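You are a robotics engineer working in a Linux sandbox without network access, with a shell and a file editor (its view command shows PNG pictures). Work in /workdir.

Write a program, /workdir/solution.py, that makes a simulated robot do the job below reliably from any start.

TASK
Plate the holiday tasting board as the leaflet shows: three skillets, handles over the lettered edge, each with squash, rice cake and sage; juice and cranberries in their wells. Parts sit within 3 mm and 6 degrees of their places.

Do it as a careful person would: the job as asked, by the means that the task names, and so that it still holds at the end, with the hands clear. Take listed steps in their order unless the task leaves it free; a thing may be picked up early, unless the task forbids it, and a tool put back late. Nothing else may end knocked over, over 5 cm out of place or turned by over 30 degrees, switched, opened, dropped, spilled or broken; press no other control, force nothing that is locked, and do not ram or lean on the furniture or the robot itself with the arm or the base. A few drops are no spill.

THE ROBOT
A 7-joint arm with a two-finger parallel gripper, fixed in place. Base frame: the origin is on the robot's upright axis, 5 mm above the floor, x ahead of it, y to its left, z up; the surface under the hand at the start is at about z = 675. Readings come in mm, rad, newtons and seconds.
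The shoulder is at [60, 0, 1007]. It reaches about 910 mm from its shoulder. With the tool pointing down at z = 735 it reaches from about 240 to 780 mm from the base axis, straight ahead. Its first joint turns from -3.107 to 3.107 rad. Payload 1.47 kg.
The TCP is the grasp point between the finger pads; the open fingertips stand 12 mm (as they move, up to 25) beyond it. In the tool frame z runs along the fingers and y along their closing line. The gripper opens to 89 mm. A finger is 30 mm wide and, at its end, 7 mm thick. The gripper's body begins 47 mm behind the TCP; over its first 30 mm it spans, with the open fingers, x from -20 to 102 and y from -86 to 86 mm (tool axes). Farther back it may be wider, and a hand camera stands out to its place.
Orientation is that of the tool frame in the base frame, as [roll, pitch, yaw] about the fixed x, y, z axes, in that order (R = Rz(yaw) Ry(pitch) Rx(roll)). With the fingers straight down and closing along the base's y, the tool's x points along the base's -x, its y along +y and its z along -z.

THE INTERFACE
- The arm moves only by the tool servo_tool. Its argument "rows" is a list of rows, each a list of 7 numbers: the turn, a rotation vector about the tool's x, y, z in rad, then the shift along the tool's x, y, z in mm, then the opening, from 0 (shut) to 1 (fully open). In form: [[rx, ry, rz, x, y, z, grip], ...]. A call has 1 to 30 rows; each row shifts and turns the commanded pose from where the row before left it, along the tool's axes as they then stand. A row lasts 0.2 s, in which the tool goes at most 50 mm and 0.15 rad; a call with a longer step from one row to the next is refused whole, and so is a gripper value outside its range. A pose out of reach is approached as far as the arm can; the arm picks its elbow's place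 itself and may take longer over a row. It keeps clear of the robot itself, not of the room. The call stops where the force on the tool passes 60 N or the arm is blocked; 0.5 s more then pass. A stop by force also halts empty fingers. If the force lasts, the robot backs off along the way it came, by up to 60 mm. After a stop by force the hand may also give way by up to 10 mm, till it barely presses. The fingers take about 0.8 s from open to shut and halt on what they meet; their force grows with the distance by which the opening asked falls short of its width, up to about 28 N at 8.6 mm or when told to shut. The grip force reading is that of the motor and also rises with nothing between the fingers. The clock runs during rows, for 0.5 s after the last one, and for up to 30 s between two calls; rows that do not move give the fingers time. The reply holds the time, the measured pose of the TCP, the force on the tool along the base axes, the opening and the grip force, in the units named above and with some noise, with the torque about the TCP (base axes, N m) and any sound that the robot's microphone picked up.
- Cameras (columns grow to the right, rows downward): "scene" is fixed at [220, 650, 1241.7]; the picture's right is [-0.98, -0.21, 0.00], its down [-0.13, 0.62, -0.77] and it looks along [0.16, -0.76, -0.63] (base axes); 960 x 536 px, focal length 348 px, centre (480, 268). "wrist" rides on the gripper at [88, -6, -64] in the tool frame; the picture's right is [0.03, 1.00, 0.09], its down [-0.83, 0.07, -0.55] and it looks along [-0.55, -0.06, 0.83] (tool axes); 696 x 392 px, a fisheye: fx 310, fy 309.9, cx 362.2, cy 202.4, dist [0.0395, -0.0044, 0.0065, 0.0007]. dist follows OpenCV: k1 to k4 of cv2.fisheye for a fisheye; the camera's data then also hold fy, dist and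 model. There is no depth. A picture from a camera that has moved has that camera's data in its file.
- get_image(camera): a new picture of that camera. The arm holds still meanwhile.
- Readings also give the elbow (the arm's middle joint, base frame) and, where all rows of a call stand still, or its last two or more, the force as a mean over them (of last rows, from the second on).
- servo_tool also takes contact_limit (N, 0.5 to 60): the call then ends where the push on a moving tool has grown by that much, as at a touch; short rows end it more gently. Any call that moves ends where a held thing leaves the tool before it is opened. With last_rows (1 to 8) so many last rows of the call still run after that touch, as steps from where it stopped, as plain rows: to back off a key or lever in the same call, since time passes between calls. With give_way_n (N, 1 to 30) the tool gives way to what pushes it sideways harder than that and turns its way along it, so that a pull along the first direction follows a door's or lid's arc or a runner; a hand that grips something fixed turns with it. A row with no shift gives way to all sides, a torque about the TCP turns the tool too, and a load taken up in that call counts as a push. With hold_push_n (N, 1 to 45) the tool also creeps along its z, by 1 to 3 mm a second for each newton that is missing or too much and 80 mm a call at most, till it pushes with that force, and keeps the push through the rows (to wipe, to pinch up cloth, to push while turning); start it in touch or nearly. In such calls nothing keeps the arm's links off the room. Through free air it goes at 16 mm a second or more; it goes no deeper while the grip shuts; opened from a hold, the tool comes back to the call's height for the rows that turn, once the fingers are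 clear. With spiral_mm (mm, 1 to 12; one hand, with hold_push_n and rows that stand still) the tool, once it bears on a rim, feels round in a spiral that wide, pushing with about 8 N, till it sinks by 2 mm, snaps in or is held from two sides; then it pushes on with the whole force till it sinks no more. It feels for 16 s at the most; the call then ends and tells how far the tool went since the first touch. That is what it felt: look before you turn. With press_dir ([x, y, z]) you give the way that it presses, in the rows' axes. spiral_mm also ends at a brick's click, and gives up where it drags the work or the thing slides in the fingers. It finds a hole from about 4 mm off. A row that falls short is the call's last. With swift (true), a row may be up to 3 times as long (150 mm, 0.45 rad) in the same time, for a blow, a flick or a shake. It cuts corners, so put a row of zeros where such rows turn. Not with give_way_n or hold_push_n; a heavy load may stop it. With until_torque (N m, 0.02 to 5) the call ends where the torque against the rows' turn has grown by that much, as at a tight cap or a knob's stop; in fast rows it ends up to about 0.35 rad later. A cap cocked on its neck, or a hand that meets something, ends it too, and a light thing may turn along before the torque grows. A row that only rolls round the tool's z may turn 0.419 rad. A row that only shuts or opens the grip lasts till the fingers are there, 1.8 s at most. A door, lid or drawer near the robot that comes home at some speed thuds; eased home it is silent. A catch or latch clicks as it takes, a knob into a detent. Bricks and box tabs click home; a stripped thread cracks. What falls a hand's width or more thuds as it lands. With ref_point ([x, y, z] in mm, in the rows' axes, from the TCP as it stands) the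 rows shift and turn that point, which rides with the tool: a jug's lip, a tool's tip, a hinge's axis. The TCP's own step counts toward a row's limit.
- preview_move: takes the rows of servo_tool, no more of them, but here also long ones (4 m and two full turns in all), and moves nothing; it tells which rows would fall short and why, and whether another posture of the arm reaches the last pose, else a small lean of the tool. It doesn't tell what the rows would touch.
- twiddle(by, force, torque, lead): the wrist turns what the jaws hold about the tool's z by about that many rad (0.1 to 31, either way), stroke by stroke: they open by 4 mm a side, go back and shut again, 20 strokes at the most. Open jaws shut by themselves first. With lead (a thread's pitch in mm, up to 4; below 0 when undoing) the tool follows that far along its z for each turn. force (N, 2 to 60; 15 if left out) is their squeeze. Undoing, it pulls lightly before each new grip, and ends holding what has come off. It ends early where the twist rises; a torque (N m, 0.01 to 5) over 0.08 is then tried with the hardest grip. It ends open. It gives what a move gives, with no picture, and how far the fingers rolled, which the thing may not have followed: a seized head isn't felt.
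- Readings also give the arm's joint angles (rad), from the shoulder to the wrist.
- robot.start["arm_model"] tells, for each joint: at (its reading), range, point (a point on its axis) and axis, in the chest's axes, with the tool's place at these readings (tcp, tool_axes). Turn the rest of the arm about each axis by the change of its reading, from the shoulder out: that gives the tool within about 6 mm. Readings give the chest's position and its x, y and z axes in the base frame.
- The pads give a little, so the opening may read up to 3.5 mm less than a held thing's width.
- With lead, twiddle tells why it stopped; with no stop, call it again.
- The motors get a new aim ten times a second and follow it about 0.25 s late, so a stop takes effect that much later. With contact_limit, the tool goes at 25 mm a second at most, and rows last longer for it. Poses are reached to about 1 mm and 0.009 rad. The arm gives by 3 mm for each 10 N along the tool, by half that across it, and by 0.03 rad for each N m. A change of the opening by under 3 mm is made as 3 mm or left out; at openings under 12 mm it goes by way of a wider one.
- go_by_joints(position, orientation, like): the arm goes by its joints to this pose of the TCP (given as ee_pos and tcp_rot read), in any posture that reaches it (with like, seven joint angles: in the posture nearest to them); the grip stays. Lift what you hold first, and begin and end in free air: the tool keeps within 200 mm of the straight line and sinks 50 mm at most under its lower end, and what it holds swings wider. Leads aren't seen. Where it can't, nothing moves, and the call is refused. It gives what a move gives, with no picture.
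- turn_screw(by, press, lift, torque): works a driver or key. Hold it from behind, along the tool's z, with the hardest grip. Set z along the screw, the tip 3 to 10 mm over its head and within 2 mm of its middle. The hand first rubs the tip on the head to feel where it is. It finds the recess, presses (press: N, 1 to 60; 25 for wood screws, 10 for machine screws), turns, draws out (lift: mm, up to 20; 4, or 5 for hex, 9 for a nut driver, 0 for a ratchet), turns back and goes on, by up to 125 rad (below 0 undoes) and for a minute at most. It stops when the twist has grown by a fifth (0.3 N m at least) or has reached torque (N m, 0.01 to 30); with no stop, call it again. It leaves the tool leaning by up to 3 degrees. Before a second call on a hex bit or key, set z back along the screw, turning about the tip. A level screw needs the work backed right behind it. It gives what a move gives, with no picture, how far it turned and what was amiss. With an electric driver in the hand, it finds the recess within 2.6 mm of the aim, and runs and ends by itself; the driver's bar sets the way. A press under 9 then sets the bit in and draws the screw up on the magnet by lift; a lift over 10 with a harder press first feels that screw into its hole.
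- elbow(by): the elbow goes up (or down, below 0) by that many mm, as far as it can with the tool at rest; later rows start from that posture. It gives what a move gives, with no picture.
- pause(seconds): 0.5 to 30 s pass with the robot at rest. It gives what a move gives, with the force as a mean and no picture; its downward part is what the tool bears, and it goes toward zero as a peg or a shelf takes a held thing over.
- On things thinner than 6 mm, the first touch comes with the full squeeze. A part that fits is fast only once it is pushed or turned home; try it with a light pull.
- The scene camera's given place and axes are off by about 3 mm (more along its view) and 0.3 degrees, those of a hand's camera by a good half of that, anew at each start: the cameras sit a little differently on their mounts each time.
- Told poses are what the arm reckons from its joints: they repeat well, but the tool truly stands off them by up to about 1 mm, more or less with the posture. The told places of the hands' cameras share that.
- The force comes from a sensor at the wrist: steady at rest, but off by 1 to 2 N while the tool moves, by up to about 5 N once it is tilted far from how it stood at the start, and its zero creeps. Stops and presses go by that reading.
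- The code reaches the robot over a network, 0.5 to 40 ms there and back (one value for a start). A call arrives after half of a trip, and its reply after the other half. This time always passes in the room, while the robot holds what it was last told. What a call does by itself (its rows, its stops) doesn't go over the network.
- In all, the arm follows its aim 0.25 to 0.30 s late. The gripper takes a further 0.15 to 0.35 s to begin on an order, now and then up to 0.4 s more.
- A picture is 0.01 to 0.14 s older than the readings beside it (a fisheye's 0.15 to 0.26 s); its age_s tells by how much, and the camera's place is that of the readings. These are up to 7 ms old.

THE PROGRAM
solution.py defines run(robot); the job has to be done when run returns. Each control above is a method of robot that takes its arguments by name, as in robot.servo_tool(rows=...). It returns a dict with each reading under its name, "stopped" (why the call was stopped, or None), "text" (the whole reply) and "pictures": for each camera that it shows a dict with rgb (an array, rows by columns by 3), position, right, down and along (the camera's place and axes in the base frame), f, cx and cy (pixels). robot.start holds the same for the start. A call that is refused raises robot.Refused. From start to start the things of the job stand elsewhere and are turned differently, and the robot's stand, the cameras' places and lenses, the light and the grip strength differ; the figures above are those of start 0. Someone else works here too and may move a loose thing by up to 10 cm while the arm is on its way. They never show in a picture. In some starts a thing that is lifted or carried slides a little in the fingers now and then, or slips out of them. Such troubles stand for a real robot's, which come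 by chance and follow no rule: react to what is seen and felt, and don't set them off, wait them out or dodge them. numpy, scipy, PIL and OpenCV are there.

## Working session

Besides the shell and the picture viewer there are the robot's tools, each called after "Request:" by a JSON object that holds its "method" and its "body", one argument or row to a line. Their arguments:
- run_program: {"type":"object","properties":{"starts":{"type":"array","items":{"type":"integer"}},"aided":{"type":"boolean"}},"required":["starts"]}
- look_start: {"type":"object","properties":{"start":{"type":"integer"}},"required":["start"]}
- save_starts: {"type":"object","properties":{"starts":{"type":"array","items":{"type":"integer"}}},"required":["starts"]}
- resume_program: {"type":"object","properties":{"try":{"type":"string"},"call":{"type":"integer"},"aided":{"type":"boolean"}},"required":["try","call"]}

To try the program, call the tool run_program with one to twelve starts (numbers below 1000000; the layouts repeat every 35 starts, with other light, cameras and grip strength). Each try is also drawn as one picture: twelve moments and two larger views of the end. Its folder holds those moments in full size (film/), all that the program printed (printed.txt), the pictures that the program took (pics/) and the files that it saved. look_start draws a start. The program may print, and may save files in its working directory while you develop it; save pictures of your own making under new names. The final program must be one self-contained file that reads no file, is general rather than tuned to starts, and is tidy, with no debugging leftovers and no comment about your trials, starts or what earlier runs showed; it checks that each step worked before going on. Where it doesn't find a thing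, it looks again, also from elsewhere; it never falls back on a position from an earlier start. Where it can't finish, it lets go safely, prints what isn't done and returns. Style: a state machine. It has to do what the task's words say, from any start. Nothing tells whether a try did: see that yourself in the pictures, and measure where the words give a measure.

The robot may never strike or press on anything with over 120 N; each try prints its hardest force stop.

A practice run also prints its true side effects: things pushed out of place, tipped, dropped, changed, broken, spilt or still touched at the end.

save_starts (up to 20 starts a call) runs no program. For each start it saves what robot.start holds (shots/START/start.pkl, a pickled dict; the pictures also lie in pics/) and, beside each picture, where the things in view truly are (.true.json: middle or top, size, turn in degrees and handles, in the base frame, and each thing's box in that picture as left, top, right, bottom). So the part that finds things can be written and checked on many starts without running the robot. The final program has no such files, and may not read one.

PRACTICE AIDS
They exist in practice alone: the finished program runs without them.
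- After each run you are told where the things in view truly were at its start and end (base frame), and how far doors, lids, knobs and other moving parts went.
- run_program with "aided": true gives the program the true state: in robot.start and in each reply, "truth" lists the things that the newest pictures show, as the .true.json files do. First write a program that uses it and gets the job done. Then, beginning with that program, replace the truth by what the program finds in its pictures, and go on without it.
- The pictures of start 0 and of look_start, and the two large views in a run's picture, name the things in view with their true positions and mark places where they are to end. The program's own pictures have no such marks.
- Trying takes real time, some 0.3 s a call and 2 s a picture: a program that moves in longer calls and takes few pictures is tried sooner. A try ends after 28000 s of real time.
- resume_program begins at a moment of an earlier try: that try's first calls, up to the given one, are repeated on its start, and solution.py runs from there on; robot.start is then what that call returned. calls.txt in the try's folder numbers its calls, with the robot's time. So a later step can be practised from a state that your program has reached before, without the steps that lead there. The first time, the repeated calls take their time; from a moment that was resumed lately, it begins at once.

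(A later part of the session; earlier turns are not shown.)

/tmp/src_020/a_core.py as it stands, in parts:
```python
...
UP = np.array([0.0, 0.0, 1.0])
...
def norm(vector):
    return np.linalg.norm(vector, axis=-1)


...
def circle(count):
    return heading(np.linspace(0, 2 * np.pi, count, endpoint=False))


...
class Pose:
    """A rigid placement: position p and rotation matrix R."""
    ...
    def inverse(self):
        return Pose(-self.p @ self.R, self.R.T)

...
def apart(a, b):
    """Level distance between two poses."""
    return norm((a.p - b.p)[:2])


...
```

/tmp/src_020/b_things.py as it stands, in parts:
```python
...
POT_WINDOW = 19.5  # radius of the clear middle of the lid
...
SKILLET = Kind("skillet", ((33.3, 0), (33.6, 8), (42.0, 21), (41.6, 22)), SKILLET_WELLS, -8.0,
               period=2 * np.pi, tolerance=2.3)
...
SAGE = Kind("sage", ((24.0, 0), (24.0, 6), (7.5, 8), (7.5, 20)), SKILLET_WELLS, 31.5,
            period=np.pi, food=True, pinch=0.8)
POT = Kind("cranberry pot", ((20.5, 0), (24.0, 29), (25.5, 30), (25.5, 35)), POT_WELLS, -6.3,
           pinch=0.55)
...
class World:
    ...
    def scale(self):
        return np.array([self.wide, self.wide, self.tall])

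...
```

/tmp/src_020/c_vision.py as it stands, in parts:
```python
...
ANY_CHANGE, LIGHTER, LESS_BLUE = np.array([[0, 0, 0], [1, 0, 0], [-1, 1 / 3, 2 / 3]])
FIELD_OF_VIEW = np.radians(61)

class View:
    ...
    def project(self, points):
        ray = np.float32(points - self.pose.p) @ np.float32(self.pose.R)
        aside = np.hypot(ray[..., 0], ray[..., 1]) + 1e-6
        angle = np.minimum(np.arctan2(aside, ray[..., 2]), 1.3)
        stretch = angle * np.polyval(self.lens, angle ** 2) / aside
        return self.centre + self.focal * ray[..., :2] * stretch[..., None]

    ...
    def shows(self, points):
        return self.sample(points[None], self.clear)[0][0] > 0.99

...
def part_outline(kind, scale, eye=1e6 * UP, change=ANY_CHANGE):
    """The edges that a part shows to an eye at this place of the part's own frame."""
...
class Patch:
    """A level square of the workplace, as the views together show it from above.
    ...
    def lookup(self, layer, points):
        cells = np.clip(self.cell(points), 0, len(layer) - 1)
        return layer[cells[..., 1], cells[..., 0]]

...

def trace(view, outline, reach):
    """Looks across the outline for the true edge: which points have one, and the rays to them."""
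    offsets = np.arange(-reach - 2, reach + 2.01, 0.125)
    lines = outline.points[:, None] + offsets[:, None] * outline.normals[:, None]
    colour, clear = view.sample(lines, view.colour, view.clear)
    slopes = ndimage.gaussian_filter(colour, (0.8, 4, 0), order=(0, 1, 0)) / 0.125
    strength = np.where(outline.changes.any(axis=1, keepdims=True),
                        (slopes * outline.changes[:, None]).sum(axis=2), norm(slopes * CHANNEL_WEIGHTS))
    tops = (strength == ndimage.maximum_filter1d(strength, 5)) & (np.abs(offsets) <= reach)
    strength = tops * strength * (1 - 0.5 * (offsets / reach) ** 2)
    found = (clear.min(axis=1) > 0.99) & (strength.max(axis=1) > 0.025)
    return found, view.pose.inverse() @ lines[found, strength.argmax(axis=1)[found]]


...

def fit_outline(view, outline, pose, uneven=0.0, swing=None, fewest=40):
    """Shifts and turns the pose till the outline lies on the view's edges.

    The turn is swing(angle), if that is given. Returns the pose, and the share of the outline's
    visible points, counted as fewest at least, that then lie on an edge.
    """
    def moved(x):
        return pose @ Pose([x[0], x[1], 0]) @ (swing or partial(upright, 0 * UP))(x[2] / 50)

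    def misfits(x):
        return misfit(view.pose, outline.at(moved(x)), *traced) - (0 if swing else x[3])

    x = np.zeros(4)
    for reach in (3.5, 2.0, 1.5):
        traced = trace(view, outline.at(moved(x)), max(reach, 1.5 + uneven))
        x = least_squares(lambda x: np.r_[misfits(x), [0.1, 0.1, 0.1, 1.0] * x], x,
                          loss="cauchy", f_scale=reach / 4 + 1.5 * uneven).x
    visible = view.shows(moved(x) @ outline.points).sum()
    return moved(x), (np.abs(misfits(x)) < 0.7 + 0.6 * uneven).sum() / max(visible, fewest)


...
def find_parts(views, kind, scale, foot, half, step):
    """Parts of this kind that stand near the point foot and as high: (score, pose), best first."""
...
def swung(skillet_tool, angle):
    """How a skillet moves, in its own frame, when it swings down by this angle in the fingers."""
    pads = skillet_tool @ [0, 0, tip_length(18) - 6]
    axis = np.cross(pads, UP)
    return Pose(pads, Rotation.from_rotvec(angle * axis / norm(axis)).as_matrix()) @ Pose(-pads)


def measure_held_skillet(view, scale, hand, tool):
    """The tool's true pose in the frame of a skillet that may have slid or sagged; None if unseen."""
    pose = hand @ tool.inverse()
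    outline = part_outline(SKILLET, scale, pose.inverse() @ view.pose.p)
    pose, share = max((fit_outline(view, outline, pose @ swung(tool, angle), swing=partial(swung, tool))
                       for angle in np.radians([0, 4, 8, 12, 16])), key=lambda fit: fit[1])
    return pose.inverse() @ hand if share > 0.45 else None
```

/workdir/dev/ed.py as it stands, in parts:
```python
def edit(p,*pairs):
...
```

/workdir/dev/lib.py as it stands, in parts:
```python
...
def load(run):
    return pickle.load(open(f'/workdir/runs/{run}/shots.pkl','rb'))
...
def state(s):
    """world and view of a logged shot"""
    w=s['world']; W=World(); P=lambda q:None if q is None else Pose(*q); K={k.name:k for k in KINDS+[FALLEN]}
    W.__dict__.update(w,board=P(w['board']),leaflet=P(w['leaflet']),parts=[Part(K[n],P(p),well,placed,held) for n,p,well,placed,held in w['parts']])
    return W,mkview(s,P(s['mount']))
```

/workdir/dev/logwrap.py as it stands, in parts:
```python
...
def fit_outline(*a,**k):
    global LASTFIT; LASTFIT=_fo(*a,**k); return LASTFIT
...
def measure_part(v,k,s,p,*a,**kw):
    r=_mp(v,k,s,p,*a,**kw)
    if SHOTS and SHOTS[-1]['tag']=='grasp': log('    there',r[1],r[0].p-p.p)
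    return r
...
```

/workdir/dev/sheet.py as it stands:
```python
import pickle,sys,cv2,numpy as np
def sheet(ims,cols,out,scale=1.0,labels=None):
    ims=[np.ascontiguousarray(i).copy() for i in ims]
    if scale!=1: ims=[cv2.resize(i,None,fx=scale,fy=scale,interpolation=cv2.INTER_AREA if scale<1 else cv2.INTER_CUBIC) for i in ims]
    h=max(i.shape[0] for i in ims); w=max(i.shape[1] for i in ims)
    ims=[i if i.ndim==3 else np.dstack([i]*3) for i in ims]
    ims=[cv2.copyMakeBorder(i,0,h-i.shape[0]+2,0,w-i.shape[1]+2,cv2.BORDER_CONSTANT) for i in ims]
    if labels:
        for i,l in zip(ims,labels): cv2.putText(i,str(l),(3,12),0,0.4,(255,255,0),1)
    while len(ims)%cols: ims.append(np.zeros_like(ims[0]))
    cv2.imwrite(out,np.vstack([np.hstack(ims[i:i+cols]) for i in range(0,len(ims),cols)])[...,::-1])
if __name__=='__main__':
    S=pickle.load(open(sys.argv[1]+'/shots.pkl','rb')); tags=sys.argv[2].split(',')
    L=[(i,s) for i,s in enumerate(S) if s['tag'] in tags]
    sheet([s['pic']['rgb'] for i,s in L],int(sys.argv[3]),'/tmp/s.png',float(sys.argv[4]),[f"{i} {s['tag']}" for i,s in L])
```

```bash
cd /workdir && cat dev/logwrap.py dev/lib.py dev/ed.py dev/show.py dev/t4.py dev/t5.py dev/rep.py; cat build.sh; ls runs | tail -30
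```

```text
# ---- dev logging
import pickle, traceback, time
np.set_printoptions(precision=1,suppress=True,linewidth=200)
NAMES={SKILLET:'skillet',SQUASH:'squash',RICE:'rice',SAGE:'sage',BOTTLE:'bottle',POT:'pot',FALLEN:'bottle'}
SHOTS=[]; LOG=[]
def log(*a): LOG.append(' '.join(('%.2f'%x if isinstance(x,(float,np.floating)) else str(x)) for x in a))
def spy(name,show):
    f=globals()[name]
    def g(*a,**k):
        r=f(*a,**k); log('   ',name,*show(r,*a)); return r
    globals()[name]=g
spy('find_table',lambda r,*a:[r]); spy('find_board',lambda r,*a:[r[0],r[1].p,np.degrees(r[1].yaw),r[2]*320])
spy('calibrate',lambda r,*a:[len(a[0]),r[0].p,np.degrees(r[0].yaw),r[1]*320,r[2].p,Rotation.from_matrix(r[2].R).as_rotvec()*1e3,r[3]])
spy('measure_tall',lambda r,*a:[r and r*86]); spy('find_leaflet',lambda r,*a:[r[0],r[1].p,np.degrees(r[1].yaw),r[2]])
spy('find_stray',lambda r,*a:[r and (r[0].name,r[1].p,round(np.degrees(r[1].yaw)))]); spy('measure_held_skillet',lambda r,*a:[r and np.degrees((a[3]@r.inverse()).tilt),r and (a[3]@r.inverse()).p]); spy('find_moved_board',lambda r,*a:[r and r.p,r and np.degrees(r.yaw)])
_fo=fit_outline
def fit_outline(*a,**k):
    global LASTFIT; LASTFIT=_fo(*a,**k); return LASTFIT
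spy('board_shift',lambda r,*a:[r,LASTFIT[1]])
_mp=measure_part
def measure_part(v,k,s,p,*a,**kw):
    r=_mp(v,k,s,p,*a,**kw)
    if SHOTS and SHOTS[-1]['tag']=='grasp': log('    there',r[1],r[0].p-p.p)
    return r
class Counted:
    def __init__(s,robot): s.r=robot; s.n=0; s.start=robot.start; s.Refused=robot.Refused; s.truth=robot.start.get('truth'); s.last=None
    def __getattr__(s,name):
        f=getattr(s.r,name)
        def g(**k):
            s.n+=1; o=f(**k); s.last=o
            if o.get('truth'): s.truth=o['truth']
            if name=='go_by_joints': log('    go_by_joints',np.array(o['joint angles']))
            if name=='preview_move' and 'row' in str(o.get('would fall short','')): log('    preview',o['text'][:200].replace('\n',' '))
            if o.get('stopped'): log('    stop',s.n,o['stopped'][:70],np.array(o['ee_pos']),np.array(o['ft_force']))
            return o
        return g
class DevJob(Job):
    def true(s,kind,pose):
        L=[t for t in s.robot.truth or [] if NAMES[kind] in t['name']]
        if not L: return ['-']
        def tp(t):
            P=upright([*t['centre'][:2],t['foot_top_z'][0]+(0.8 if kind is SAGE else 0)],np.radians(t['yaw']))
            return P@Pose([0,21.8*s.world.wide,0]) if kind is SKILLET else P
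        t=min(L,key=lambda t:norm(tp(t).p-pose.p)); q=tp(t)
        return [q.p-pose.p,round(np.degrees(wrap(q.yaw-pose.yaw,kind.period))) if kind.period else '','tilt',t['tilt']]
    def picture(s,**k):
        v=Job.picture(s,**k); w=s.world; P=lambda q:None if q is None else (q.p,q.R)
        SHOTS.append(dict(tag=s.tag,call=s.robot.n,pic=s.robot.last['pictures']['wrist'],truth=s.robot.truth,p=s.arm.pose.p,R=s.arm.pose.R,opening=s.arm.opening,kind=s.part and s.part.kind.name,
            part=s.part and w.parts.index(s.part),mount=P(s.mount),hold=s.holding and P(s.plan.hold.tool),
            world=dict(table=w.table,board=P(w.board),leaflet=P(w.leaflet),leaflet_width=w.leaflet_width,wide=w.wide,tall=w.tall,parts=[(q.kind.name,P(q.pose),q.well,q.placed,q.held) for q in w.parts])))
        return v
def wrap_state(name):
    def g(s):
        s.tag=name; log(name.upper(),'call',s.robot.n,'shot',len(SHOTS),s.part.kind.name if s.part and name!='choose' else '')
        try: r=getattr(Job,name)(s)
        except Exception as e: log('  !!',repr(e)[:200]); raise
        p=s.part; a=s.arm
        if name=='take_stock':
            for q in s.world.parts: log('   ',q.kind.name,q.pose.p,*s.true(q.kind,q.pose))
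        if name=='look' and r is State.GRASP: log('    seen',p.pose.p,'true',*s.true(p.kind,p.pose),'r',round(span(s.plan.pick.p)),'cost',s.plan.cost,tool_angles(s.plan.pick),tool_angles(s.plan.put),s.plan.well)
        if name=='grasp': log('    width',s.plan.hold.width,a.opening,'ask',a.asked_opening,'N',a.squeeze)
        if name=='carry': log('    inhand',*s.true(p.kind,a.pose@s.plan.hold.tool.inverse()),a.opening,a.squeeze)
        if name=='check' and p.well is not None: e=s.world.error(p); log('    RESULT',p.kind.name,p.placed,e[0],np.degrees(e[1]),p.pose.p-s.world.place(p.kind,p.well).p,'true',*s.true(p.kind,s.world.place(p.kind,p.well)))
        if name=='inspect':
            for q in s.world.parts:
                if q.well is not None: e=s.world.error(q); log('    FINAL',q.kind.name,q.placed,e[0],np.degrees(e[1]),'true',*s.true(q.kind,s.world.place(q.kind,q.well)))
        return r
    setattr(DevJob,name,g)
for st in State:
    if st is not State.DONE: wrap_state(st.name.lower())
def _lower(s,put):
    h=Job.lower(s,put); log('    lower',s.arm.pose.p-put.p,s.arm.squeeze); return h
DevJob.lower=_lower
_so=Arm.set_opening
def _so2(s,o):
    _so(s,o)
    if s.squeeze>0.3: log('    grip',o,s.opening,s.squeeze)
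Arm.set_opening=_so2
def run(robot):
    t=time.process_time(); job=DevJob(Counted(robot))
    try: job.run()
    except Exception: print(traceback.format_exc()[-900:])
    finally:
        log('cpu',time.process_time()-t); open('log.txt','w').write('\n'.join(LOG)+'\n'); pickle.dump(SHOTS,open('shots.pkl','wb'))
import pickle,sys,time,glob
sys.path.insert(0,'/workdir/dev')
from sheet import sheet
for f in sorted(glob.glob('/workdir/src/*.py')): exec(compile(open(f).read(),f,'exec'))
np.set_printoptions(precision=2,suppress=True,linewidth=200)
NAMES={SKILLET:'skillet',SQUASH:'squash',RICE:'rice',SAGE:'sage',BOTTLE:'bottle',POT:'pot'}
def load(run):
    return pickle.load(open(f'/workdir/runs/{run}/shots.pkl','rb'))
def mkview(s,mount=Pose()):
    T=Pose(s['p'],s['R']); return View(s['pic'],mount,[T@h for h in hand_shapes(s['opening'])])
def truepose(k,t,wide):
    P=upright([*t['centre'][:2],t['foot_top_z'][0]+(0.8 if k is SAGE else 0)],np.radians(t['yaw']))
    return P@Pose([0,21.8*wide,0]) if k is SKILLET else P
def torgb(c):
    l,r,y=np.moveaxis(c,-1,0); g=l-(r-y)/3
    return np.clip(np.exp(np.stack([g+r,g,g-y],-1))-8,0,255).astype(np.uint8)
def state(s):
    """world and view of a logged shot"""
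    w=s['world']; W=World(); P=lambda q:None if q is None else Pose(*q); K={k.name:k for k in KINDS+[FALLEN]}
    W.__dict__.update(w,board=P(w['board']),leaflet=P(w['leaflet']),parts=[Part(K[n],P(p),well,placed,held) for n,p,well,placed,held in w['parts']])
    return W,mkview(s,P(s['mount']))
def edit(p,*pairs):
    p='/workdir/'+p; s=open(p).read()
    for a,b in pairs:
        if isinstance(a,tuple):
            i=s.index(a[0]); j=len(s) if a[1] is None else s.index(a[1],i); s=s[:i]+b+s[j:]
        else:
            assert s.count(a)==1,(p,a,s.count(a)); s=s.replace(a,b)
    open(p,'w').write(s)
import pickle,sys
sys.path.insert(0,'/workdir/dev')
from sheet import sheet
# usage: show.py run:shot,shot run:shot ... [cols scale]
ims=[];lab=[];A=[a for a in sys.argv[1:] if ':' in a];B=[a for a in sys.argv[1:] if ':' not in a]
for a in A:
    r,ix=a.split(':'); S=pickle.load(open(f'/workdir/runs/{r}/shots.pkl','rb'))
    for i in map(int,ix.split(',')): ims.append(S[i]['pic']['rgb']); lab.append(f"{r} {i} {S[i]['tag']} {S[i].get('kind')}")
sheet(ims,int(B[0]) if B else 3,'/tmp/s.png',float(B[1]) if B else 0.7,lab)
from lib import *
for run in ('017_start16','017_start3','012_start2'):
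    S=load(run); out=[]
    for i,s in enumerate(S[:70]):
        if s['hold'] and s['kind']=='skillet':
            W,v=state(s); tool=Pose(*s['hold']); hand=Pose(s['p'],s['R']); pose=hand@tool.inverse()
            if abs(tool.p[0])>1 or (i%2 and run[1]=='1' and run[2]=='7'): continue
            t=min([t for t in s['truth'] if 'skillet' in t['name']],key=lambda t:norm(np.array(t['centre'])-pose.p))
            m=measure_held_skillet(v,W.scale,hand,tool)
            if m is None: print(i,None,t['tilt']); continue
            q=hand@m.inverse(); c=q@(W.scale*[0,-21.8,11]); c0=pose@(W.scale*[0,-21.8,11])
            print(i,'tilt %.1f'%np.degrees(q.tilt),t['tilt'],'err',(np.array(t['centre'])-c)@q.R,'unmeasured',(np.array(t['centre'])-c0)@q.R,'%.1f'%np.degrees(wrap(q.yaw-np.radians(t['yaw']))))
from lib import *
import collections
E=collections.defaultdict(list); SH=collections.defaultdict(list)
for run in sys.argv[1:]:
    S=load(run)
    for i,s in enumerate(S):
        if s['tag'] in('check','look') and s['kind'] in('squash','rice cake','sage'):
            W,v=state(s); part=W.parts[s['part']]; k=part.kind
            q=min([truepose(k,t,W.wide) for t in s['truth'] if NAMES[k] in t['name']],key=lambda q:apart(q,part.pose))
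            F=[f for f in find_parts([v],k,W.scale,part.pose.p,70,1.0) if apart(f[1],part.pose)<25]
            if not F: print('miss',run,i); continue
            p,share=MEAS(v,k,W,F[0][1]) if 0 else (measure_part(v,k,W.scale,F[0][1],**({'stacked':W.over_board(q.p)} if 'stacked' in measure_part.__code__.co_varnames else {})))
            E[k.name,W.over_board(q.p)].append((q.p-p.p)[:2]); SH[k.name,W.over_board(q.p)].append(share)
for k,e in sorted(E.items()): e=norm(np.array(e)); print(k,len(e),'rms %.2f max %.2f'%(np.sqrt((e**2).mean()),e.max()),'share %.2f %.2f'%(min(SH[k]),np.median(SH[k])))
"""rep.py run... : true final errors (from the truth logged in an aided dev run) and a digest of the log"""
from lib import *
import re,os
for pat in sys.argv[1:]:
  for d in sorted(glob.glob(f'/workdir/runs/{pat}*')):
    run=os.path.basename(d); S=load(run); L=open(d+'/log.txt').read().split('\n')
    T=S[-1]['truth']; out=[]
    if T:
        b=[t for t in T if 'board' in t['name']][0]; W,_=state(S[-1]); wide=b['size'][0]/320
        B=upright([*b['centre'][:2],0],W.board.yaw); out.append('board %s'%(B.p-W.board.p)[:2].round(1)); P={}
        for k in KINDS:
            ps=[truepose(k,t,wide) for t in T if NAMES[k] in t['name']]; e=[]
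            for w,(x,y,_) in enumerate(k.wells):
                if not ps: continue
                g=B@Pose([x*wide,y*wide,0]); q=P[k,w]=min(ps,key=lambda q:apart(q,g))
                e.append('%.1f'%apart(q,g)+('/%.1f'%apart(q,P[STACK[STACK.index(k)-1],w]) if k.food else '')+(' %d°'%abs(np.degrees(wrap(q.yaw-g.yaw,k.period))) if k.period and abs(wrap(q.yaw-g.yaw,k.period))>0.035 else ''))
            if e: out.append(k.name[:4]+' '+' '.join(e))
    print(run,' | '.join(out))
    kind='';mx={};redo=[];low=0
    for l in L:
        w=l.split()
        if l.startswith('GRASP'): kind=w[5]
        if w[:1]==['grip'] and kind not in('skillet','juice'): mx[kind]=max(mx.get(kind,0),float(w[3]))
        if w[:1] in(['RESULT'],['FINAL']) and 'False' in l: redo.append(w[0][0]+':'+w[1]+' '+w[w.index('False')+1])
    print('   maxN',mx,'redo',redo,'lowers',sum(l.startswith('    lower') for l in L),'grasps',sum(l.startswith('GRASP') for l in L),'boardFalse',sum('board_shift None' in l for l in L),'sag',max([float(l.split()[1]) for l in L if 'measure_held' in l and 'None' not in l] or [0]),L[-2])
#!/bin/bash
cd /workdir
if [ "$1" = dev ]; then cat src/*.py dev/logwrap.py $2 > solution.py; else cat src/*.py > solution.py; fi
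python -c "import solution" && wc -l solution.py; rm -rf __pycache__
010_start7
011_start5
011_start7
012_start2
012_start3
013_start3
014_start3
015_start3
016_start3
017_start16
017_start3
018_start14
018_start16
018_start22
018_start3
019_start14
020_start22
020_start3
020_start5
020_start7
021_start0
021_start1
021_start10
021_start11
021_start15
021_start19
021_start21
021_start24
021_start6
021_start8
```

```bash
cd /workdir/dev && cat > t6.py <<'EOF'
"""colours seen by looks_like for the true part in look/check/inspect/grasp shots"""
from lib import *
import collections
def colours_of(kind,patch,pose,scale):
    def colours(points): return patch.lookup(patch.colour, pose @ (scale[0] * points))
    if kind is SAGE: inside = np.vstack([radius * circle(4) for radius in (10, 12, 14, 16)])
    elif kind is POT: inside = (POT_WINDOW + kind.radius) / 2 * circle(24)
    else: inside = np.vstack([share * kind.profile[-1][0] * circle(16) for share in (0.4, 0.6, 0.8)])
    c=np.median(colours(inside),axis=0); out=colours((kind.radius + 7) * circle(32))
    return c,np.median(out,axis=0)
_ll=looks_like
for run in sys.argv[1:]:
    S=load(run)
    for i,s in enumerate(S):
        if s['tag'] in('check','look','inspect') and s['part'] is not None and s['kind']!='fallen bottle':
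            W,v=state(s); part=W.parts[s['part']]; k=part.kind
            looks_like=lambda *a:True
            import lib; lib.looks_like=looks_like
            F=[f for f in find_parts([v],k,W.scale,part.pose.p,70,1.0) if apart(f[1],part.pose)<8]
            if not F: print('nofind',run,i,s['tag'],k.name); continue
            face=part_outline(k,W.scale).points[:,2].mean(); patch=Patch([v],part.pose.p+face*UP,90,1.0)
            ok=_ll(k,patch,F[0][1],W.scale); c,o=colours_of(k,patch,F[0][1],W.scale)
            p,share=measure_part(v,k,W.scale,F[0][1],part.well is not None)
            sight=v.pose.p-part.pose.p
            if not ok or share<0.55: print(run,i,s['tag'],k.name,ok,'score %.2f share %.2f'%(F[0][0],share),c,o,'sight',sight)
EOF
python t6.py 021_start15; grep -n "SEARCH\|RESULT\|!!" ../runs/021_start15/log.txt | head -60
```

```text
021_start15 40 look squash False score 0.96 share 1.00 [5.26 0.26 0.22] [ 5.56 -0.03  0.  ] sight [ -1.14   3.1  188.85]
021_start15 43 look squash False score 0.91 share 1.00 [5.51 0.   0.17] [ 5.57 -0.    0.  ] sight [  3.35   2.06 188.45]
021_start15 59 look squash False score 0.94 share 1.00 [5.43 0.07 0.22] [ 5.57 -0.    0.  ] sight [ -3.44   3.4  188.75]
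021_start15 62 look squash False score 0.96 share 1.00 [5.32 0.22 0.21] [ 5.57 -0.    0.  ] sight [ -0.75   3.69 188.05]
021_start15 65 look squash False score 0.95 share 1.00 [5.39 0.16 0.23] [ 5.34 -0.01  0.02] sight [  2.95   1.26 187.45]
021_start15 68 look squash False score 0.95 share 1.00 [5.36 0.2  0.22] [ 5.57 -0.    0.  ] sight [ -1.93   2.4  187.86]
021_start15 71 look squash False score 0.95 share 1.00 [5.27 0.24 0.22] [ 5.56 -0.04  0.  ] sight [ -0.55   3.99 187.16]
021_start15 74 look squash False score 0.94 share 1.00 [5.42 0.1  0.21] [ 5.53 -0.    0.01] sight [  4.04   1.66 187.45]
021_start15 77 look squash False score 0.94 share 1.00 [5.41 0.12 0.23] [ 5.57 -0.    0.  ] sight [ -2.33   2.31 188.35]
021_start15 80 look squash False score 0.95 share 1.00 [5.37 0.17 0.21] [5.57 0.   0.  ] sight [ -0.45   3.89 188.06]
021_start15 83 look squash False score 0.94 share 1.00 [5.46 0.05 0.21] [5.57 0.   0.  ] sight [  3.35   1.46 187.85]
021_start15 86 look squash False score 0.95 share 1.00 [5.36 0.16 0.23] [ 5.56 -0.01  0.  ] sight [ -1.84   2.6  187.95]
021_start15 102 look squash False score 0.95 share 1.00 [5.35 0.2  0.21] [ 5.57 -0.    0.  ] sight [  0.05   4.09 186.56]
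021_start15 105 look squash False score 0.94 share 1.00 [5.43 0.09 0.23] [ 5.39 -0.    0.03] sight [  3.45   1.55 187.45]
021_start15 108 look squash False score 0.94 share 0.98 [5.41 0.11 0.23] [ 5.57 -0.    0.  ] sight [ -2.43   2.7  187.66]
021_start15 111 look squash False score 0.95 share 1.00 [5.3  0.23 0.22] [ 5.57 -0.    0.  ] sight [  0.45   3.58 187.26]
021_start15 114 look squash False score 0.93 share 1.00 [5.5  0.   0.18] [ 5.57 -0.    0.  ] sight [  3.74   1.06 188.45]
021_start15 117 look squash False score 0.95 share 1.00 [5.36 0.18 0.22] [ 5.57 -0.    0.  ] sight [ -2.43   2.9  187.15]
021_start15 133 look squash False score 0.95 share 1.00 [5.33 0.22 0.22] [ 5.57 -0.    0.  ] sight [ -0.94   2.99 187.66]
021_start15 136 look squash False score 0.95 share 1.00 [5.44 0.06 0.21] [ 5.56 -0.    0.  ] sight [  3.45   1.75 187.66]
021_start15 139 look squash False score 0.95 share 0.97 [5.38 0.17 0.23] [ 5.57 -0.    0.  ] sight [ -2.23   2.6  187.66]
021_start15 142 look squash False score 0.95 share 1.00 [5.39 0.14 0.21] [ 5.57 -0.    0.  ] sight [ -0.65   3.99 187.56]
021_start15 145 look squash False score 0.94 share 1.00 [5.45 0.06 0.21] [5.57 0.   0.  ] sight [  3.45   1.85 188.15]
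021_start15 148 look squash False score 0.94 share 0.98 [5.36 0.17 0.23] [ 5.57 -0.    0.  ] sight [ -2.43   3.29 188.06]
021_start15 169 look juice bottle False score 0.98 share 1.00 [ 5.54 -0.04  0.06] [5.18 0.14 0.1 ] sight [  4.1    3.03 268.18]
021_start15 172 look juice bottle False score 0.98 share 1.00 [ 5.52 -0.06  0.09] [5.14 0.14 0.1 ] sight [  3.72   2.73 268.88]
021_start15 175 look juice bottle False score 0.97 share 1.00 [ 5.56 -0.01  0.03] [5.23 0.13 0.1 ] sight [  4.21   3.13 268.58]
021_start15 181 check juice bottle False score 0.97 share 1.00 [ 5.52 -0.07  0.09] [5.14 0.13 0.1 ] sight [  3.57   3.08 268.58]
021_start15 184 look juice bottle False score 0.97 share 1.00 [ 5.53 -0.05  0.06] [5.17 0.13 0.1 ] sight [  3.71   3.38 268.38]
021_start15 190 check juice bottle False score 0.97 share 1.00 [ 5.54 -0.04  0.05] [5.14 0.13 0.1 ] sight [  4.35   3.19 268.48]
021_start15 196 check juice bottle False score 0.97 share 1.00 [ 5.54 -0.03  0.06] [5.17 0.13 0.1 ] sight [  3.37   2.55 268.67]
48:    RESULT skillet True 0.76 0.07 [0.8 0.1 0. ] true [1.6 1.2 1. ] 0 tilt 0
72:    RESULT skillet True 0.16 0.09 [ 0.1  0.1 -0. ] true [0.2 0.8 1. ] 0 tilt 0
92:    RESULT skillet True 0.74 0.10 [ 0.5 -0.5  0. ] true [1.  0.3 1. ] 0 tilt 0
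95:SEARCH call 142 shot 41 squash
99:SEARCH call 151 shot 44 squash
104:SEARCH call 199 shot 60 squash
108:SEARCH call 208 shot 63 squash
112:SEARCH call 217 shot 66 squash
116:SEARCH call 226 shot 69 squash
120:SEARCH call 235 shot 72 squash
124:SEARCH call 244 shot 75 squash
128:SEARCH call 253 shot 78 squash
132:SEARCH call 262 shot 81 squash
136:SEARCH call 271 shot 84 squash
141:SEARCH call 281 shot 87 squash
146:SEARCH call 329 shot 103 squash
150:SEARCH call 338 shot 106 squash
154:SEARCH call 347 shot 109 squash
158:SEARCH call 356 shot 112 squash
162:SEARCH call 365 shot 115 squash
167:SEARCH call 375 shot 118 squash
172:SEARCH call 423 shot 134 squash
176:SEARCH call 432 shot 137 squash
180:SEARCH call 441 shot 140 squash
184:SEARCH call 450 shot 143 squash
188:SEARCH call 459 shot 146 squash
193:SEARCH call 469 shot 149 squash
215:    RESULT cranberry pot True 1.46 0.00 [ 1.5 -0.2  0. ] true -
231:    RESULT juice bottle True 0.32 0.00 [0.1 0.3 0. ] true [0.3 0.8 1. ]  tilt 0
247:    RESULT juice bottle True 0.92 0.00 [0.8 0.4 0. ] true [0.7 1.6 1. ]  tilt 0
264:    RESULT juice bottle False 1.20 0.00 [1.2 0.2 0. ] true [0.8 1.1 1. ]  tilt 0
265:SEARCH call 574 shot 167 juice bottle
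269:SEARCH call 583 shot 170 juice bottle
273:SEARCH call 592 shot 173 juice bottle
277:SEARCH call 601 shot 176 juice bottle
295:    RESULT juice bottle False 0.75 0.00 [ 0.3 -0.7  0. ] true [ 0.7 -0.5  1. ]  tilt 0
296:SEARCH call 630 shot 182 juice bottle
300:SEARCH call 639 shot 185 juice bottle
317:    RESULT juice bottle False 0.05 0.00 [-0.  0.  0.] true [0.7 0.4 1. ]  tilt 0
318:SEARCH call 666 shot 191 juice bottle
335:    RESULT juice bottle False 0.43 0.00 [-0.  -0.4  0. ] true [-0.3  1.3  1. ]  tilt 0
336:SEARCH call 693 shot 197 juice bottle
```

```bash
cd /workdir/dev && python show.py 021_start15:40,41,42,43,166,167 3 0.9
```

```text
(no output)
```

View /tmp/s.png

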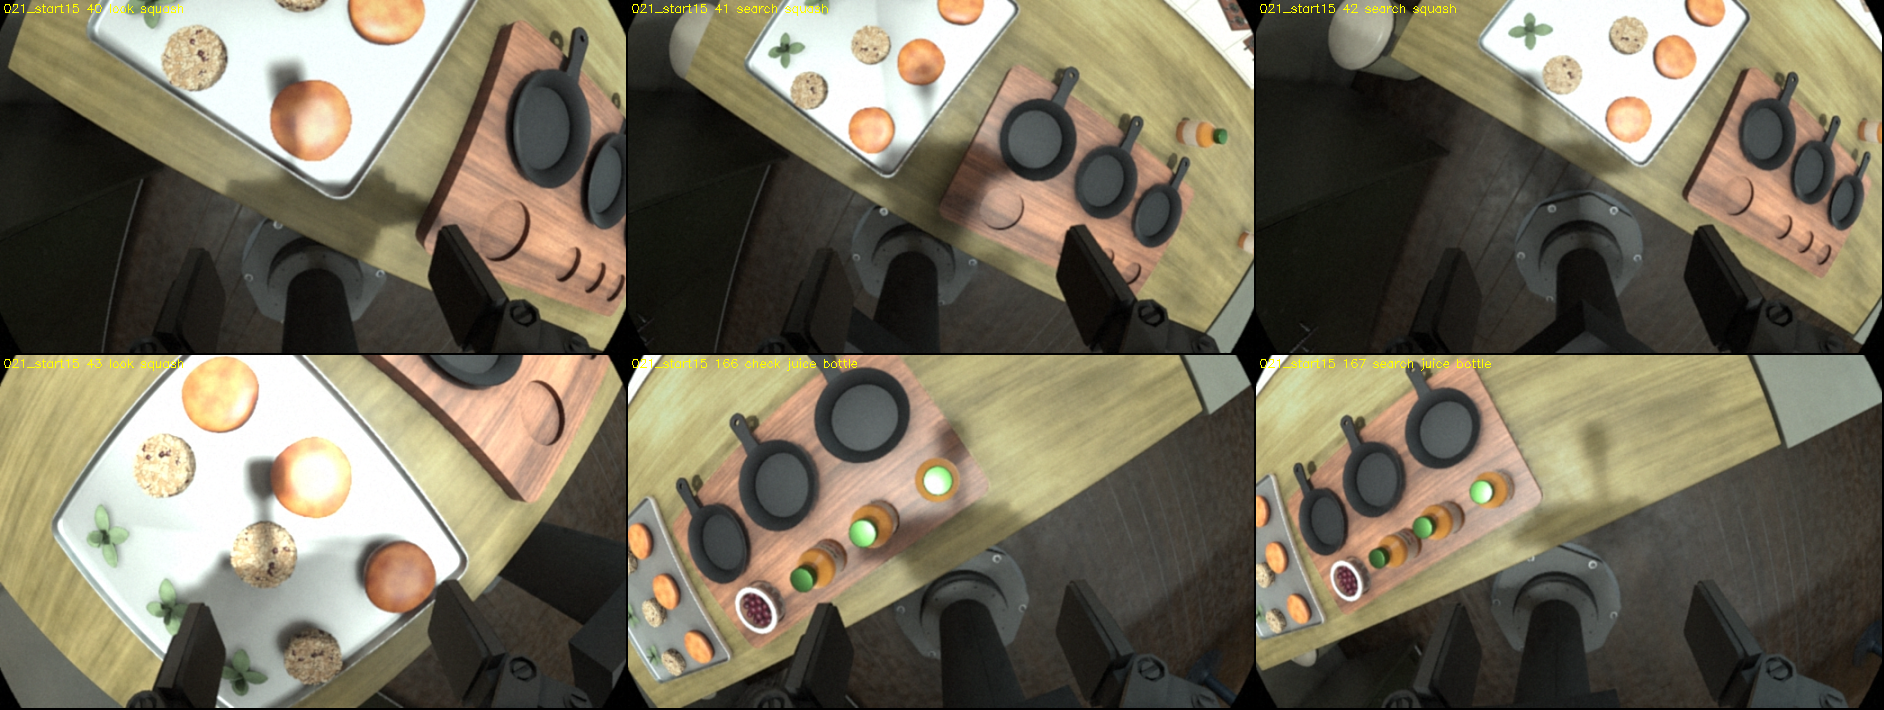

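```bash
cd /workdir/dev && cat > t4.py <<'EOF'
from lib import *
import os
for pat in sys.argv[1:]:
  for d in sorted(glob.glob(f'/workdir/runs/{pat}*')):
    run=os.path.basename(d); S=load(run); out=[]
    for i,s in enumerate(S[:70]):
        if s['hold'] and s['kind']=='skillet':
            W,v=state(s); tool=Pose(*s['hold']); hand=Pose(s['p'],s['R']); pose=hand@tool.inverse()
            if abs(tool.p[0])>1 or abs(tool.R[2,1])>0.1: continue
            t=min([t for t in s['truth'] if 'skillet' in t['name']],key=lambda t:norm(np.array(t['centre'])-pose.p))
            m=measure_held_skillet(v,W.scale,hand,tool)
            if m is None: print(run,i,None,t['tilt']); continue
            q=hand@m.inverse(); c=q@(W.scale*[0,-21.8,11]); c0=pose@(W.scale*[0,-21.8,11])
            e=(np.array(t['centre'])-c)@q.R; e0=(np.array(t['centre'])-c0)@q.R
            out.append([np.degrees(q.tilt)-t['tilt'],t['tilt'],*e,*e0])
            if abs(out[-1][0])>2.5:
                outline=part_outline(SKILLET,W.scale,pose.inverse()@v.pose.p)
                F=[fit_outline(v,outline,pose@swung(tool,a),swing=partial(swung,tool)) for a in np.radians([0,4,8,12,16])]
                print(run,i,'tilt %.1f'%np.degrees(q.tilt),t['tilt'],'err',e,'unm',e0,['%.0f/%.2f'%(np.degrees(p.tilt),sh) for p,sh in F])
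    o=np.array(out); print(run,len(o),'rms',np.sqrt((o**2).mean(0)),'maxtrue',o[:,1].max())
EOF
python t4.py 021 020
```

```text
021_start0 13 rms [0.3  0.   0.37 0.45 0.37 0.38 0.55 0.39] maxtrue 0.0
021_start1 12 rms [1.02 6.81 1.   0.6  1.23 0.41 0.9  6.59] maxtrue 12.0
021_start10 39 tilt 4.1 0 err [ 2.38 -0.51  3.22] unm [ 1.08 -0.4   0.45] ['0/0.62', '0/0.62', '4/0.64', '11/0.49', '16/0.50']
021_start10 42 tilt 2.6 0 err [0.85 0.05 1.74] unm [ 0.08  0.09 -0.17] ['0/0.63', '0/0.63', '3/0.69', '12/0.49', '17/0.35']
021_start10 44 tilt 3.3 0 err [1.55 0.01 2.65] unm [ 0.55 -0.35  0.3 ] ['0/0.64', '0/0.64', '3/0.71', '12/0.67', '16/0.40']
021_start10 45 tilt 4.0 0 err [ 2.07 -0.27  3.12] unm [ 0.55 -0.36  0.3 ] ['0/0.63', '0/0.63', '4/0.65', '10/0.51', '15/0.38']
021_start10 18 rms [1.69 0.   0.94 0.75 1.32 0.48 0.55 0.34] maxtrue 0.0
021_start11 16 rms [1.05 5.04 0.34 1.22 0.59 0.33 0.78 4.58] maxtrue 10.0
021_start15 19 rms [0.37 0.23 0.73 1.04 0.87 0.8  0.77 0.87] maxtrue 1.0
021_start19 17 tilt 17.3 0 err [ 0.74 -1.03 12.58] unm [ 0.4  -0.16  0.25] ['0/0.71', '0/0.71', '0/0.71', '12/0.58', '17/0.75']
021_start19 24 tilt 11.6 0 err [0.99 0.38 8.33] unm [ 0.38 -0.47 -0.05] ['0/0.74', '0/0.73', '7/0.43', '12/0.78', '17/0.67']
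021_start19 28 tilt 13.2 0 err [ 0.38 -2.02  9.51] unm [-0.15 -1.06  0.18] ['0/0.67', '0/0.67', '6/0.62', '13/0.72', '13/0.68']
021_start19 21 rms [5.39 0.   0.38 1.72 3.91 0.31 1.17 0.48] maxtrue 0.0
021_start21 18 rms [0.56 0.   0.78 1.36 0.6  0.33 0.54 0.36] maxtrue 0.0
021_start24 15 tilt 13.0 0 err [-0.41  1.   10.07] unm [-0.72  0.25  0.47] ['1/0.60', '4/0.54', '4/0.55', '13/0.65', '17/0.57']
021_start24 17 tilt 12.3 0 err [ 0.06 -0.26  9.16] unm [-1.24  0.22  0.01] ['0/0.54', '0/0.58', '6/0.55', '12/0.59', '16/0.56']
021_start24 29 tilt 10.8 2 err [-0.63 -2.06  6.8 ] unm [-0.67  0.02 -1.26] ['2/0.55', '2/0.55', '5/0.57', '11/0.58', '18/0.34']
021_start24 39 tilt 10.5 0 err [-0.54 -2.24  7.99] unm [-0.13 -0.13  0.33] ['1/0.66', '2/0.51', '8/0.58', '10/0.66', '14/0.61']
021_start24 40 tilt 11.4 0 err [ 0.08 -3.01  8.83] unm [-0.22 -0.32  0.59] ['1/0.60', '1/0.51', '9/0.50', '11/0.71', '17/0.34']
021_start24 41 tilt 16.4 0 err [-0.3  -1.42 13.18] unm [ 0.11 -0.9   1.29] ['1/0.56', '2/0.51', '6/0.53', '16/0.47', '16/0.59']
021_start24 43 tilt 15.2 0 err [ 0.46 -4.81 12.49] unm [ 0.31 -0.87  1.23] ['2/0.54', '1/0.57', '7/0.45', '13/0.53', '15/0.66']
021_start24 21 rms [7.41 0.76 0.68 1.68 5.82 0.55 0.58 0.85] maxtrue 2.0
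021_start6 28 tilt 14.1 0 err [ 1.5  -1.92  9.57] unm [ 0.25 -1.15 -0.75] ['0/0.64', '0/0.64', '7/0.60', '14/0.67', '14/0.67']
021_start6 31 tilt 16.9 0 err [-0.12 -1.49 11.74] unm [-0.64 -0.46 -0.7 ] ['0/0.71', '0/0.72', '6/0.54', '12/0.61', '17/0.79']
021_start6 36 tilt 12.0 0 err [ 0.53 -1.2   8.74] unm [-0.13 -0.1  -0.08] ['1/0.65', '1/0.51', '8/0.57', '12/0.70', '16/0.58']
021_start6 26 rms [4.95 0.2  0.69 0.84 3.47 0.36 0.5  0.36] maxtrue 1.0
021_start8 16 tilt 5.6 0 err [-0.18 -1.35  4.7 ] unm [-0.04 -0.02  0.55] ['1/0.72', '1/0.70', '6/0.72', '13/0.45', '18/0.32']
021_start8 23 tilt 8.0 0 err [ 0.02 -2.17  6.25] unm [ 0.03 -0.66  0.39] ['1/0.69', '1/0.69', '8/0.76', '11/0.62', '16/0.41']
021_start8 25 tilt 6.9 0 err [ 0.23 -0.57  6.38] unm [ 0.08 -0.36  1.21] ['1/0.69', '0/0.61', '7/0.70', '12/0.63', '18/0.41']
021_start8 16 rms [3.01 0.   0.6  0.72 2.55 0.27 0.37 0.68] maxtrue 0.0
020_start22 21 rms [0.6  0.22 0.75 0.82 0.72 0.5  0.52 0.54] maxtrue 1.0
020_start3 13 rms [0.54 0.96 0.96 0.98 1.26 0.76 0.83 1.39] maxtrue 1.0
020_start5 21 rms [0.42 1.48 0.71 0.8  0.57 0.37 0.65 1.42] maxtrue 4.0
020_start7 16 tilt 13.5 0 err [0.38 1.28 9.94] unm [-0.23  0.19  0.08] ['0/0.66', '0/0.62', '6/0.44', '9/0.49', '14/0.73']
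020_start7 14 rms [3.64 0.   0.42 0.57 2.73 0.21 0.43 0.49] maxtrue 0.0
```

```bash
cd /workdir/dev && cat > t7.py <<'EOF'
from lib import *
ims=[];lab=[]
for a in sys.argv[1:]:
    run,ix=a.split(':'); S=load(run)
    for i in map(int,ix.split(',')):
        s=S[i]; W,v=state(s); tool=Pose(*s['hold']); hand=Pose(s['p'],s['R']); pose=hand@tool.inverse()
        t=min([t for t in s['truth'] if 'skillet' in t['name']],key=lambda t:norm(np.array(t['centre'])-pose.p))
        m=measure_held_skillet(v,W.scale,hand,tool)
        im=cv2.resize((255*(s['pic']['rgb']/255.)**0.6).astype(np.uint8),None,fx=2,fy=2,interpolation=cv2.INTER_CUBIC)
        o=part_outline(SKILLET,W.scale,pose.inverse()@v.pose.p)
        for P,c in ((pose,(0,255,0)),)+(((hand@m.inverse(),(255,0,0)),) if m else ()):
            pts=P@o.points
            for q,sh in zip(v.project(pts),v.shows(pts)):
                if sh: cv2.circle(im,tuple(np.int32(2*q+1)),1,c,-1)
        ims.append(im[240:,400:1050]); lab.append(f"{run} {i} true {t['tilt']}")
sheet(ims,3,'/tmp/s.png',1.0,lab)
EOF
python t7.py 021_start24:15,40 021_start19:17 021_start6:31 021_start8:23 021_start10:39; grep -n "measure_held" ../runs/021_start1/log.txt ../runs/021_start11/log.txt
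```

```text
../runs/021_start1/log.txt:41:    measure_held_skillet 0.60 [0.5 1.  0.7]
../runs/021_start1/log.txt:44:    measure_held_skillet 0.20 [0.3 0.7 0.2]
../runs/021_start1/log.txt:45:    measure_held_skillet 0.59 [0.6 1.  0.7]
../runs/021_start1/log.txt:60:    measure_held_skillet 0.13 [ 0.9  0.9 -0.1]
../runs/021_start1/log.txt:63:    measure_held_skillet 0.44 [ 0.8  0.4 -0.5]
../runs/021_start1/log.txt:64:    measure_held_skillet 0.67 [ 0.8  0.2 -0.7]
../runs/021_start1/log.txt:79:    measure_held_skillet 12.99 [  0.7  -4.6 -14.1]
../runs/021_start1/log.txt:82:    measure_held_skillet 13.12 [  0.8  -4.2 -14.3]
../runs/021_start1/log.txt:83:    measure_held_skillet 13.23 [  1.1  -4.6 -14.4]
../runs/021_start11/log.txt:35:    measure_held_skillet 0.14 [ 0.6  0.3 -0.2]
../runs/021_start11/log.txt:38:    measure_held_skillet 6.07 [ 0.3 -1.5 -6.3]
../runs/021_start11/log.txt:39:    measure_held_skillet 5.46 [-0.1 -1.9 -5.7]
../runs/021_start11/log.txt:40:    measure_held_skillet 5.65 [ 0.2 -1.5 -5.9]
../runs/021_start11/log.txt:56:    measure_held_skillet 0.21 [ 0.7  1.2 -0.2]
../runs/021_start11/log.txt:59:    measure_held_skillet 1.42 [ 0.3  1.6 -1.5]
../runs/021_start11/log.txt:60:    measure_held_skillet 1.56 [ 0.3  1.1 -1.6]
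../runs/021_start11/log.txt:61:    measure_held_skillet 1.77 [ 0.2  0.9 -1.8]
../runs/021_start11/log.txt:105:    measure_held_skillet 0.60 [ 0.1  0.5 -0.6]
../runs/021_start11/log.txt:108:    measure_held_skillet 1.27 [ 0.1  0.5 -1.4]
../runs/021_start11/log.txt:109:    measure_held_skillet 2.10 [ 0.3 -0.3 -2.2]
../runs/021_start11/log.txt:110:    measure_held_skillet 11.58 [  0.3  -3.6 -11.9]
../runs/021_start11/log.txt:111:    measure_held_skillet 12.01 [  0.2  -3.9 -12.2]
```

View /tmp/s.png

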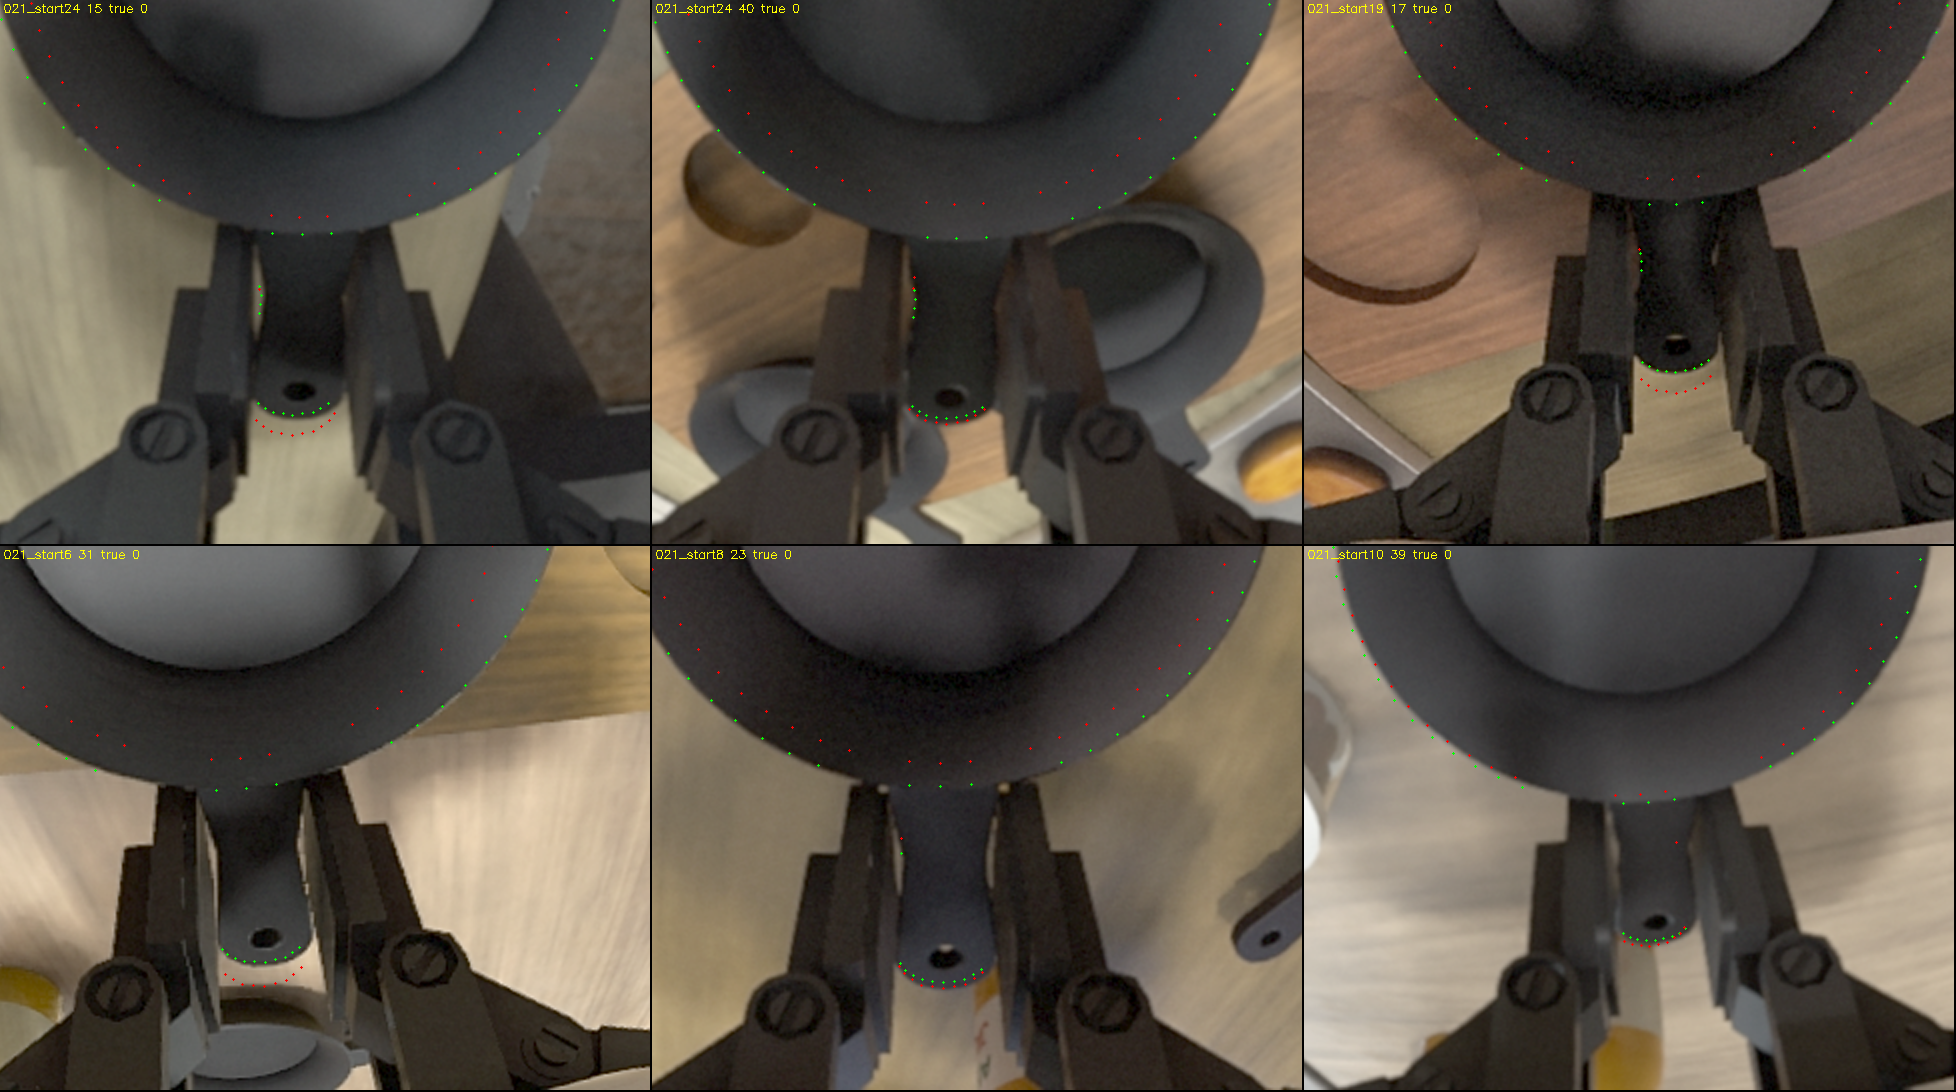

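```bash
cd /workdir/dev && python - <<'EOF'
from ed import edit
edit('src/c_vision.py',
('def trace(view, outline, reach):','def trace(view, outline, reach, faintest=FAINT_EDGE):'),
('(strength.max(axis=1) > 0.025)','(strength.max(axis=1) > faintest)'),
('FIELD_OF_VIEW = np.radians(61)','FAINT_EDGE, PLAIN_EDGE = 0.025, 0.12  # changes of colour in a mm\nFIELD_OF_VIEW = np.radians(61)'),
('def fit_outline(view, outline, pose, uneven=0.0, swing=None, fewest=40):','def fit_outline(view, outline, pose, uneven=0.0, swing=None, fewest=40, faintest=FAINT_EDGE):'),
('max(reach, 1.5 + uneven))','max(reach, 1.5 + uneven), faintest)'),
)
EOF
cat > t8.py <<'EOF'
from lib import *
import os
R={}
for pat in sys.argv[1:]:
  for d in sorted(glob.glob(f'/workdir/runs/{pat}*')):
    run=os.path.basename(d); S=load(run)
    for i,s in enumerate(S[:70]):
        if s.get('hold') and s['kind']=='skillet':
            W,v=state(s); tool=Pose(*s['hold']); hand=Pose(s['p'],s['R']); pose=hand@tool.inverse()
            if abs(tool.p[0])>1 or abs(tool.R[2,1])>0.1: continue
            t=min([t for t in s['truth'] if 'skillet' in t['name']],key=lambda t:norm(np.array(t['centre'])-pose.p))
            if t['tilt']<3 and i%2: continue
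            outline=part_outline(SKILLET,W.scale,pose.inverse()@v.pose.p)
            for f in (0.08,0.12,0.18):
                F=[fit_outline(v,outline,pose@swung(tool,a),swing=partial(swung,tool),faintest=f) for a in np.radians([0,4,8,12,16])]
                good=[sh for p,sh in F if abs(np.degrees(p.tilt)-t['tilt'])<2.5]; bad=[sh for p,sh in F if abs(np.degrees(p.tilt)-t['tilt'])>=2.5]
                R.setdefault(f,[]).append((max(good or [0]),max(bad or [0]),t['tilt'],run,i))
for f,L in R.items():
    a=np.array([l[:2] for l in L if l[2]<18]); print(f,len(a),'good',np.percentile(a[:,0],[0,2,10,50]),'bad',np.percentile(a[:,1],[50,90,98,100]),'wrong',[(l[3],l[4],round(l[0],2),round(l[1],2),l[2]) for l in L if l[1]>=l[0]])
EOF
(python t8.py 021_start1 021_start0 > /tmp/o1.txt &  python t8.py 021_start2 021_start6 021_start8 020 > /tmp/o2.txt; wait); cat /tmp/o1.txt /tmp/o2.txt | sed 's/np.float64//g'
```

```text
0.08 56 good [0.63 0.64 0.67 0.74] bad [0.26 0.45 0.48 0.48] wrong []
0.12 56 good [0.62 0.63 0.67 0.74] bad [0.15 0.33 0.42 0.51] wrong []
0.18 56 good [0.6  0.61 0.65 0.72] bad [0.1  0.27 0.36 0.42] wrong []
0.08 76 good [0.57 0.6  0.63 0.75] bad [0.19 0.39 0.43 0.45] wrong []
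0.12 76 good [0.56 0.6  0.63 0.74] bad [0.12 0.21 0.3  0.45] wrong []
0.18 76 good [0.56 0.58 0.62 0.71] bad [0.12 0.17 0.26 0.41] wrong []
```

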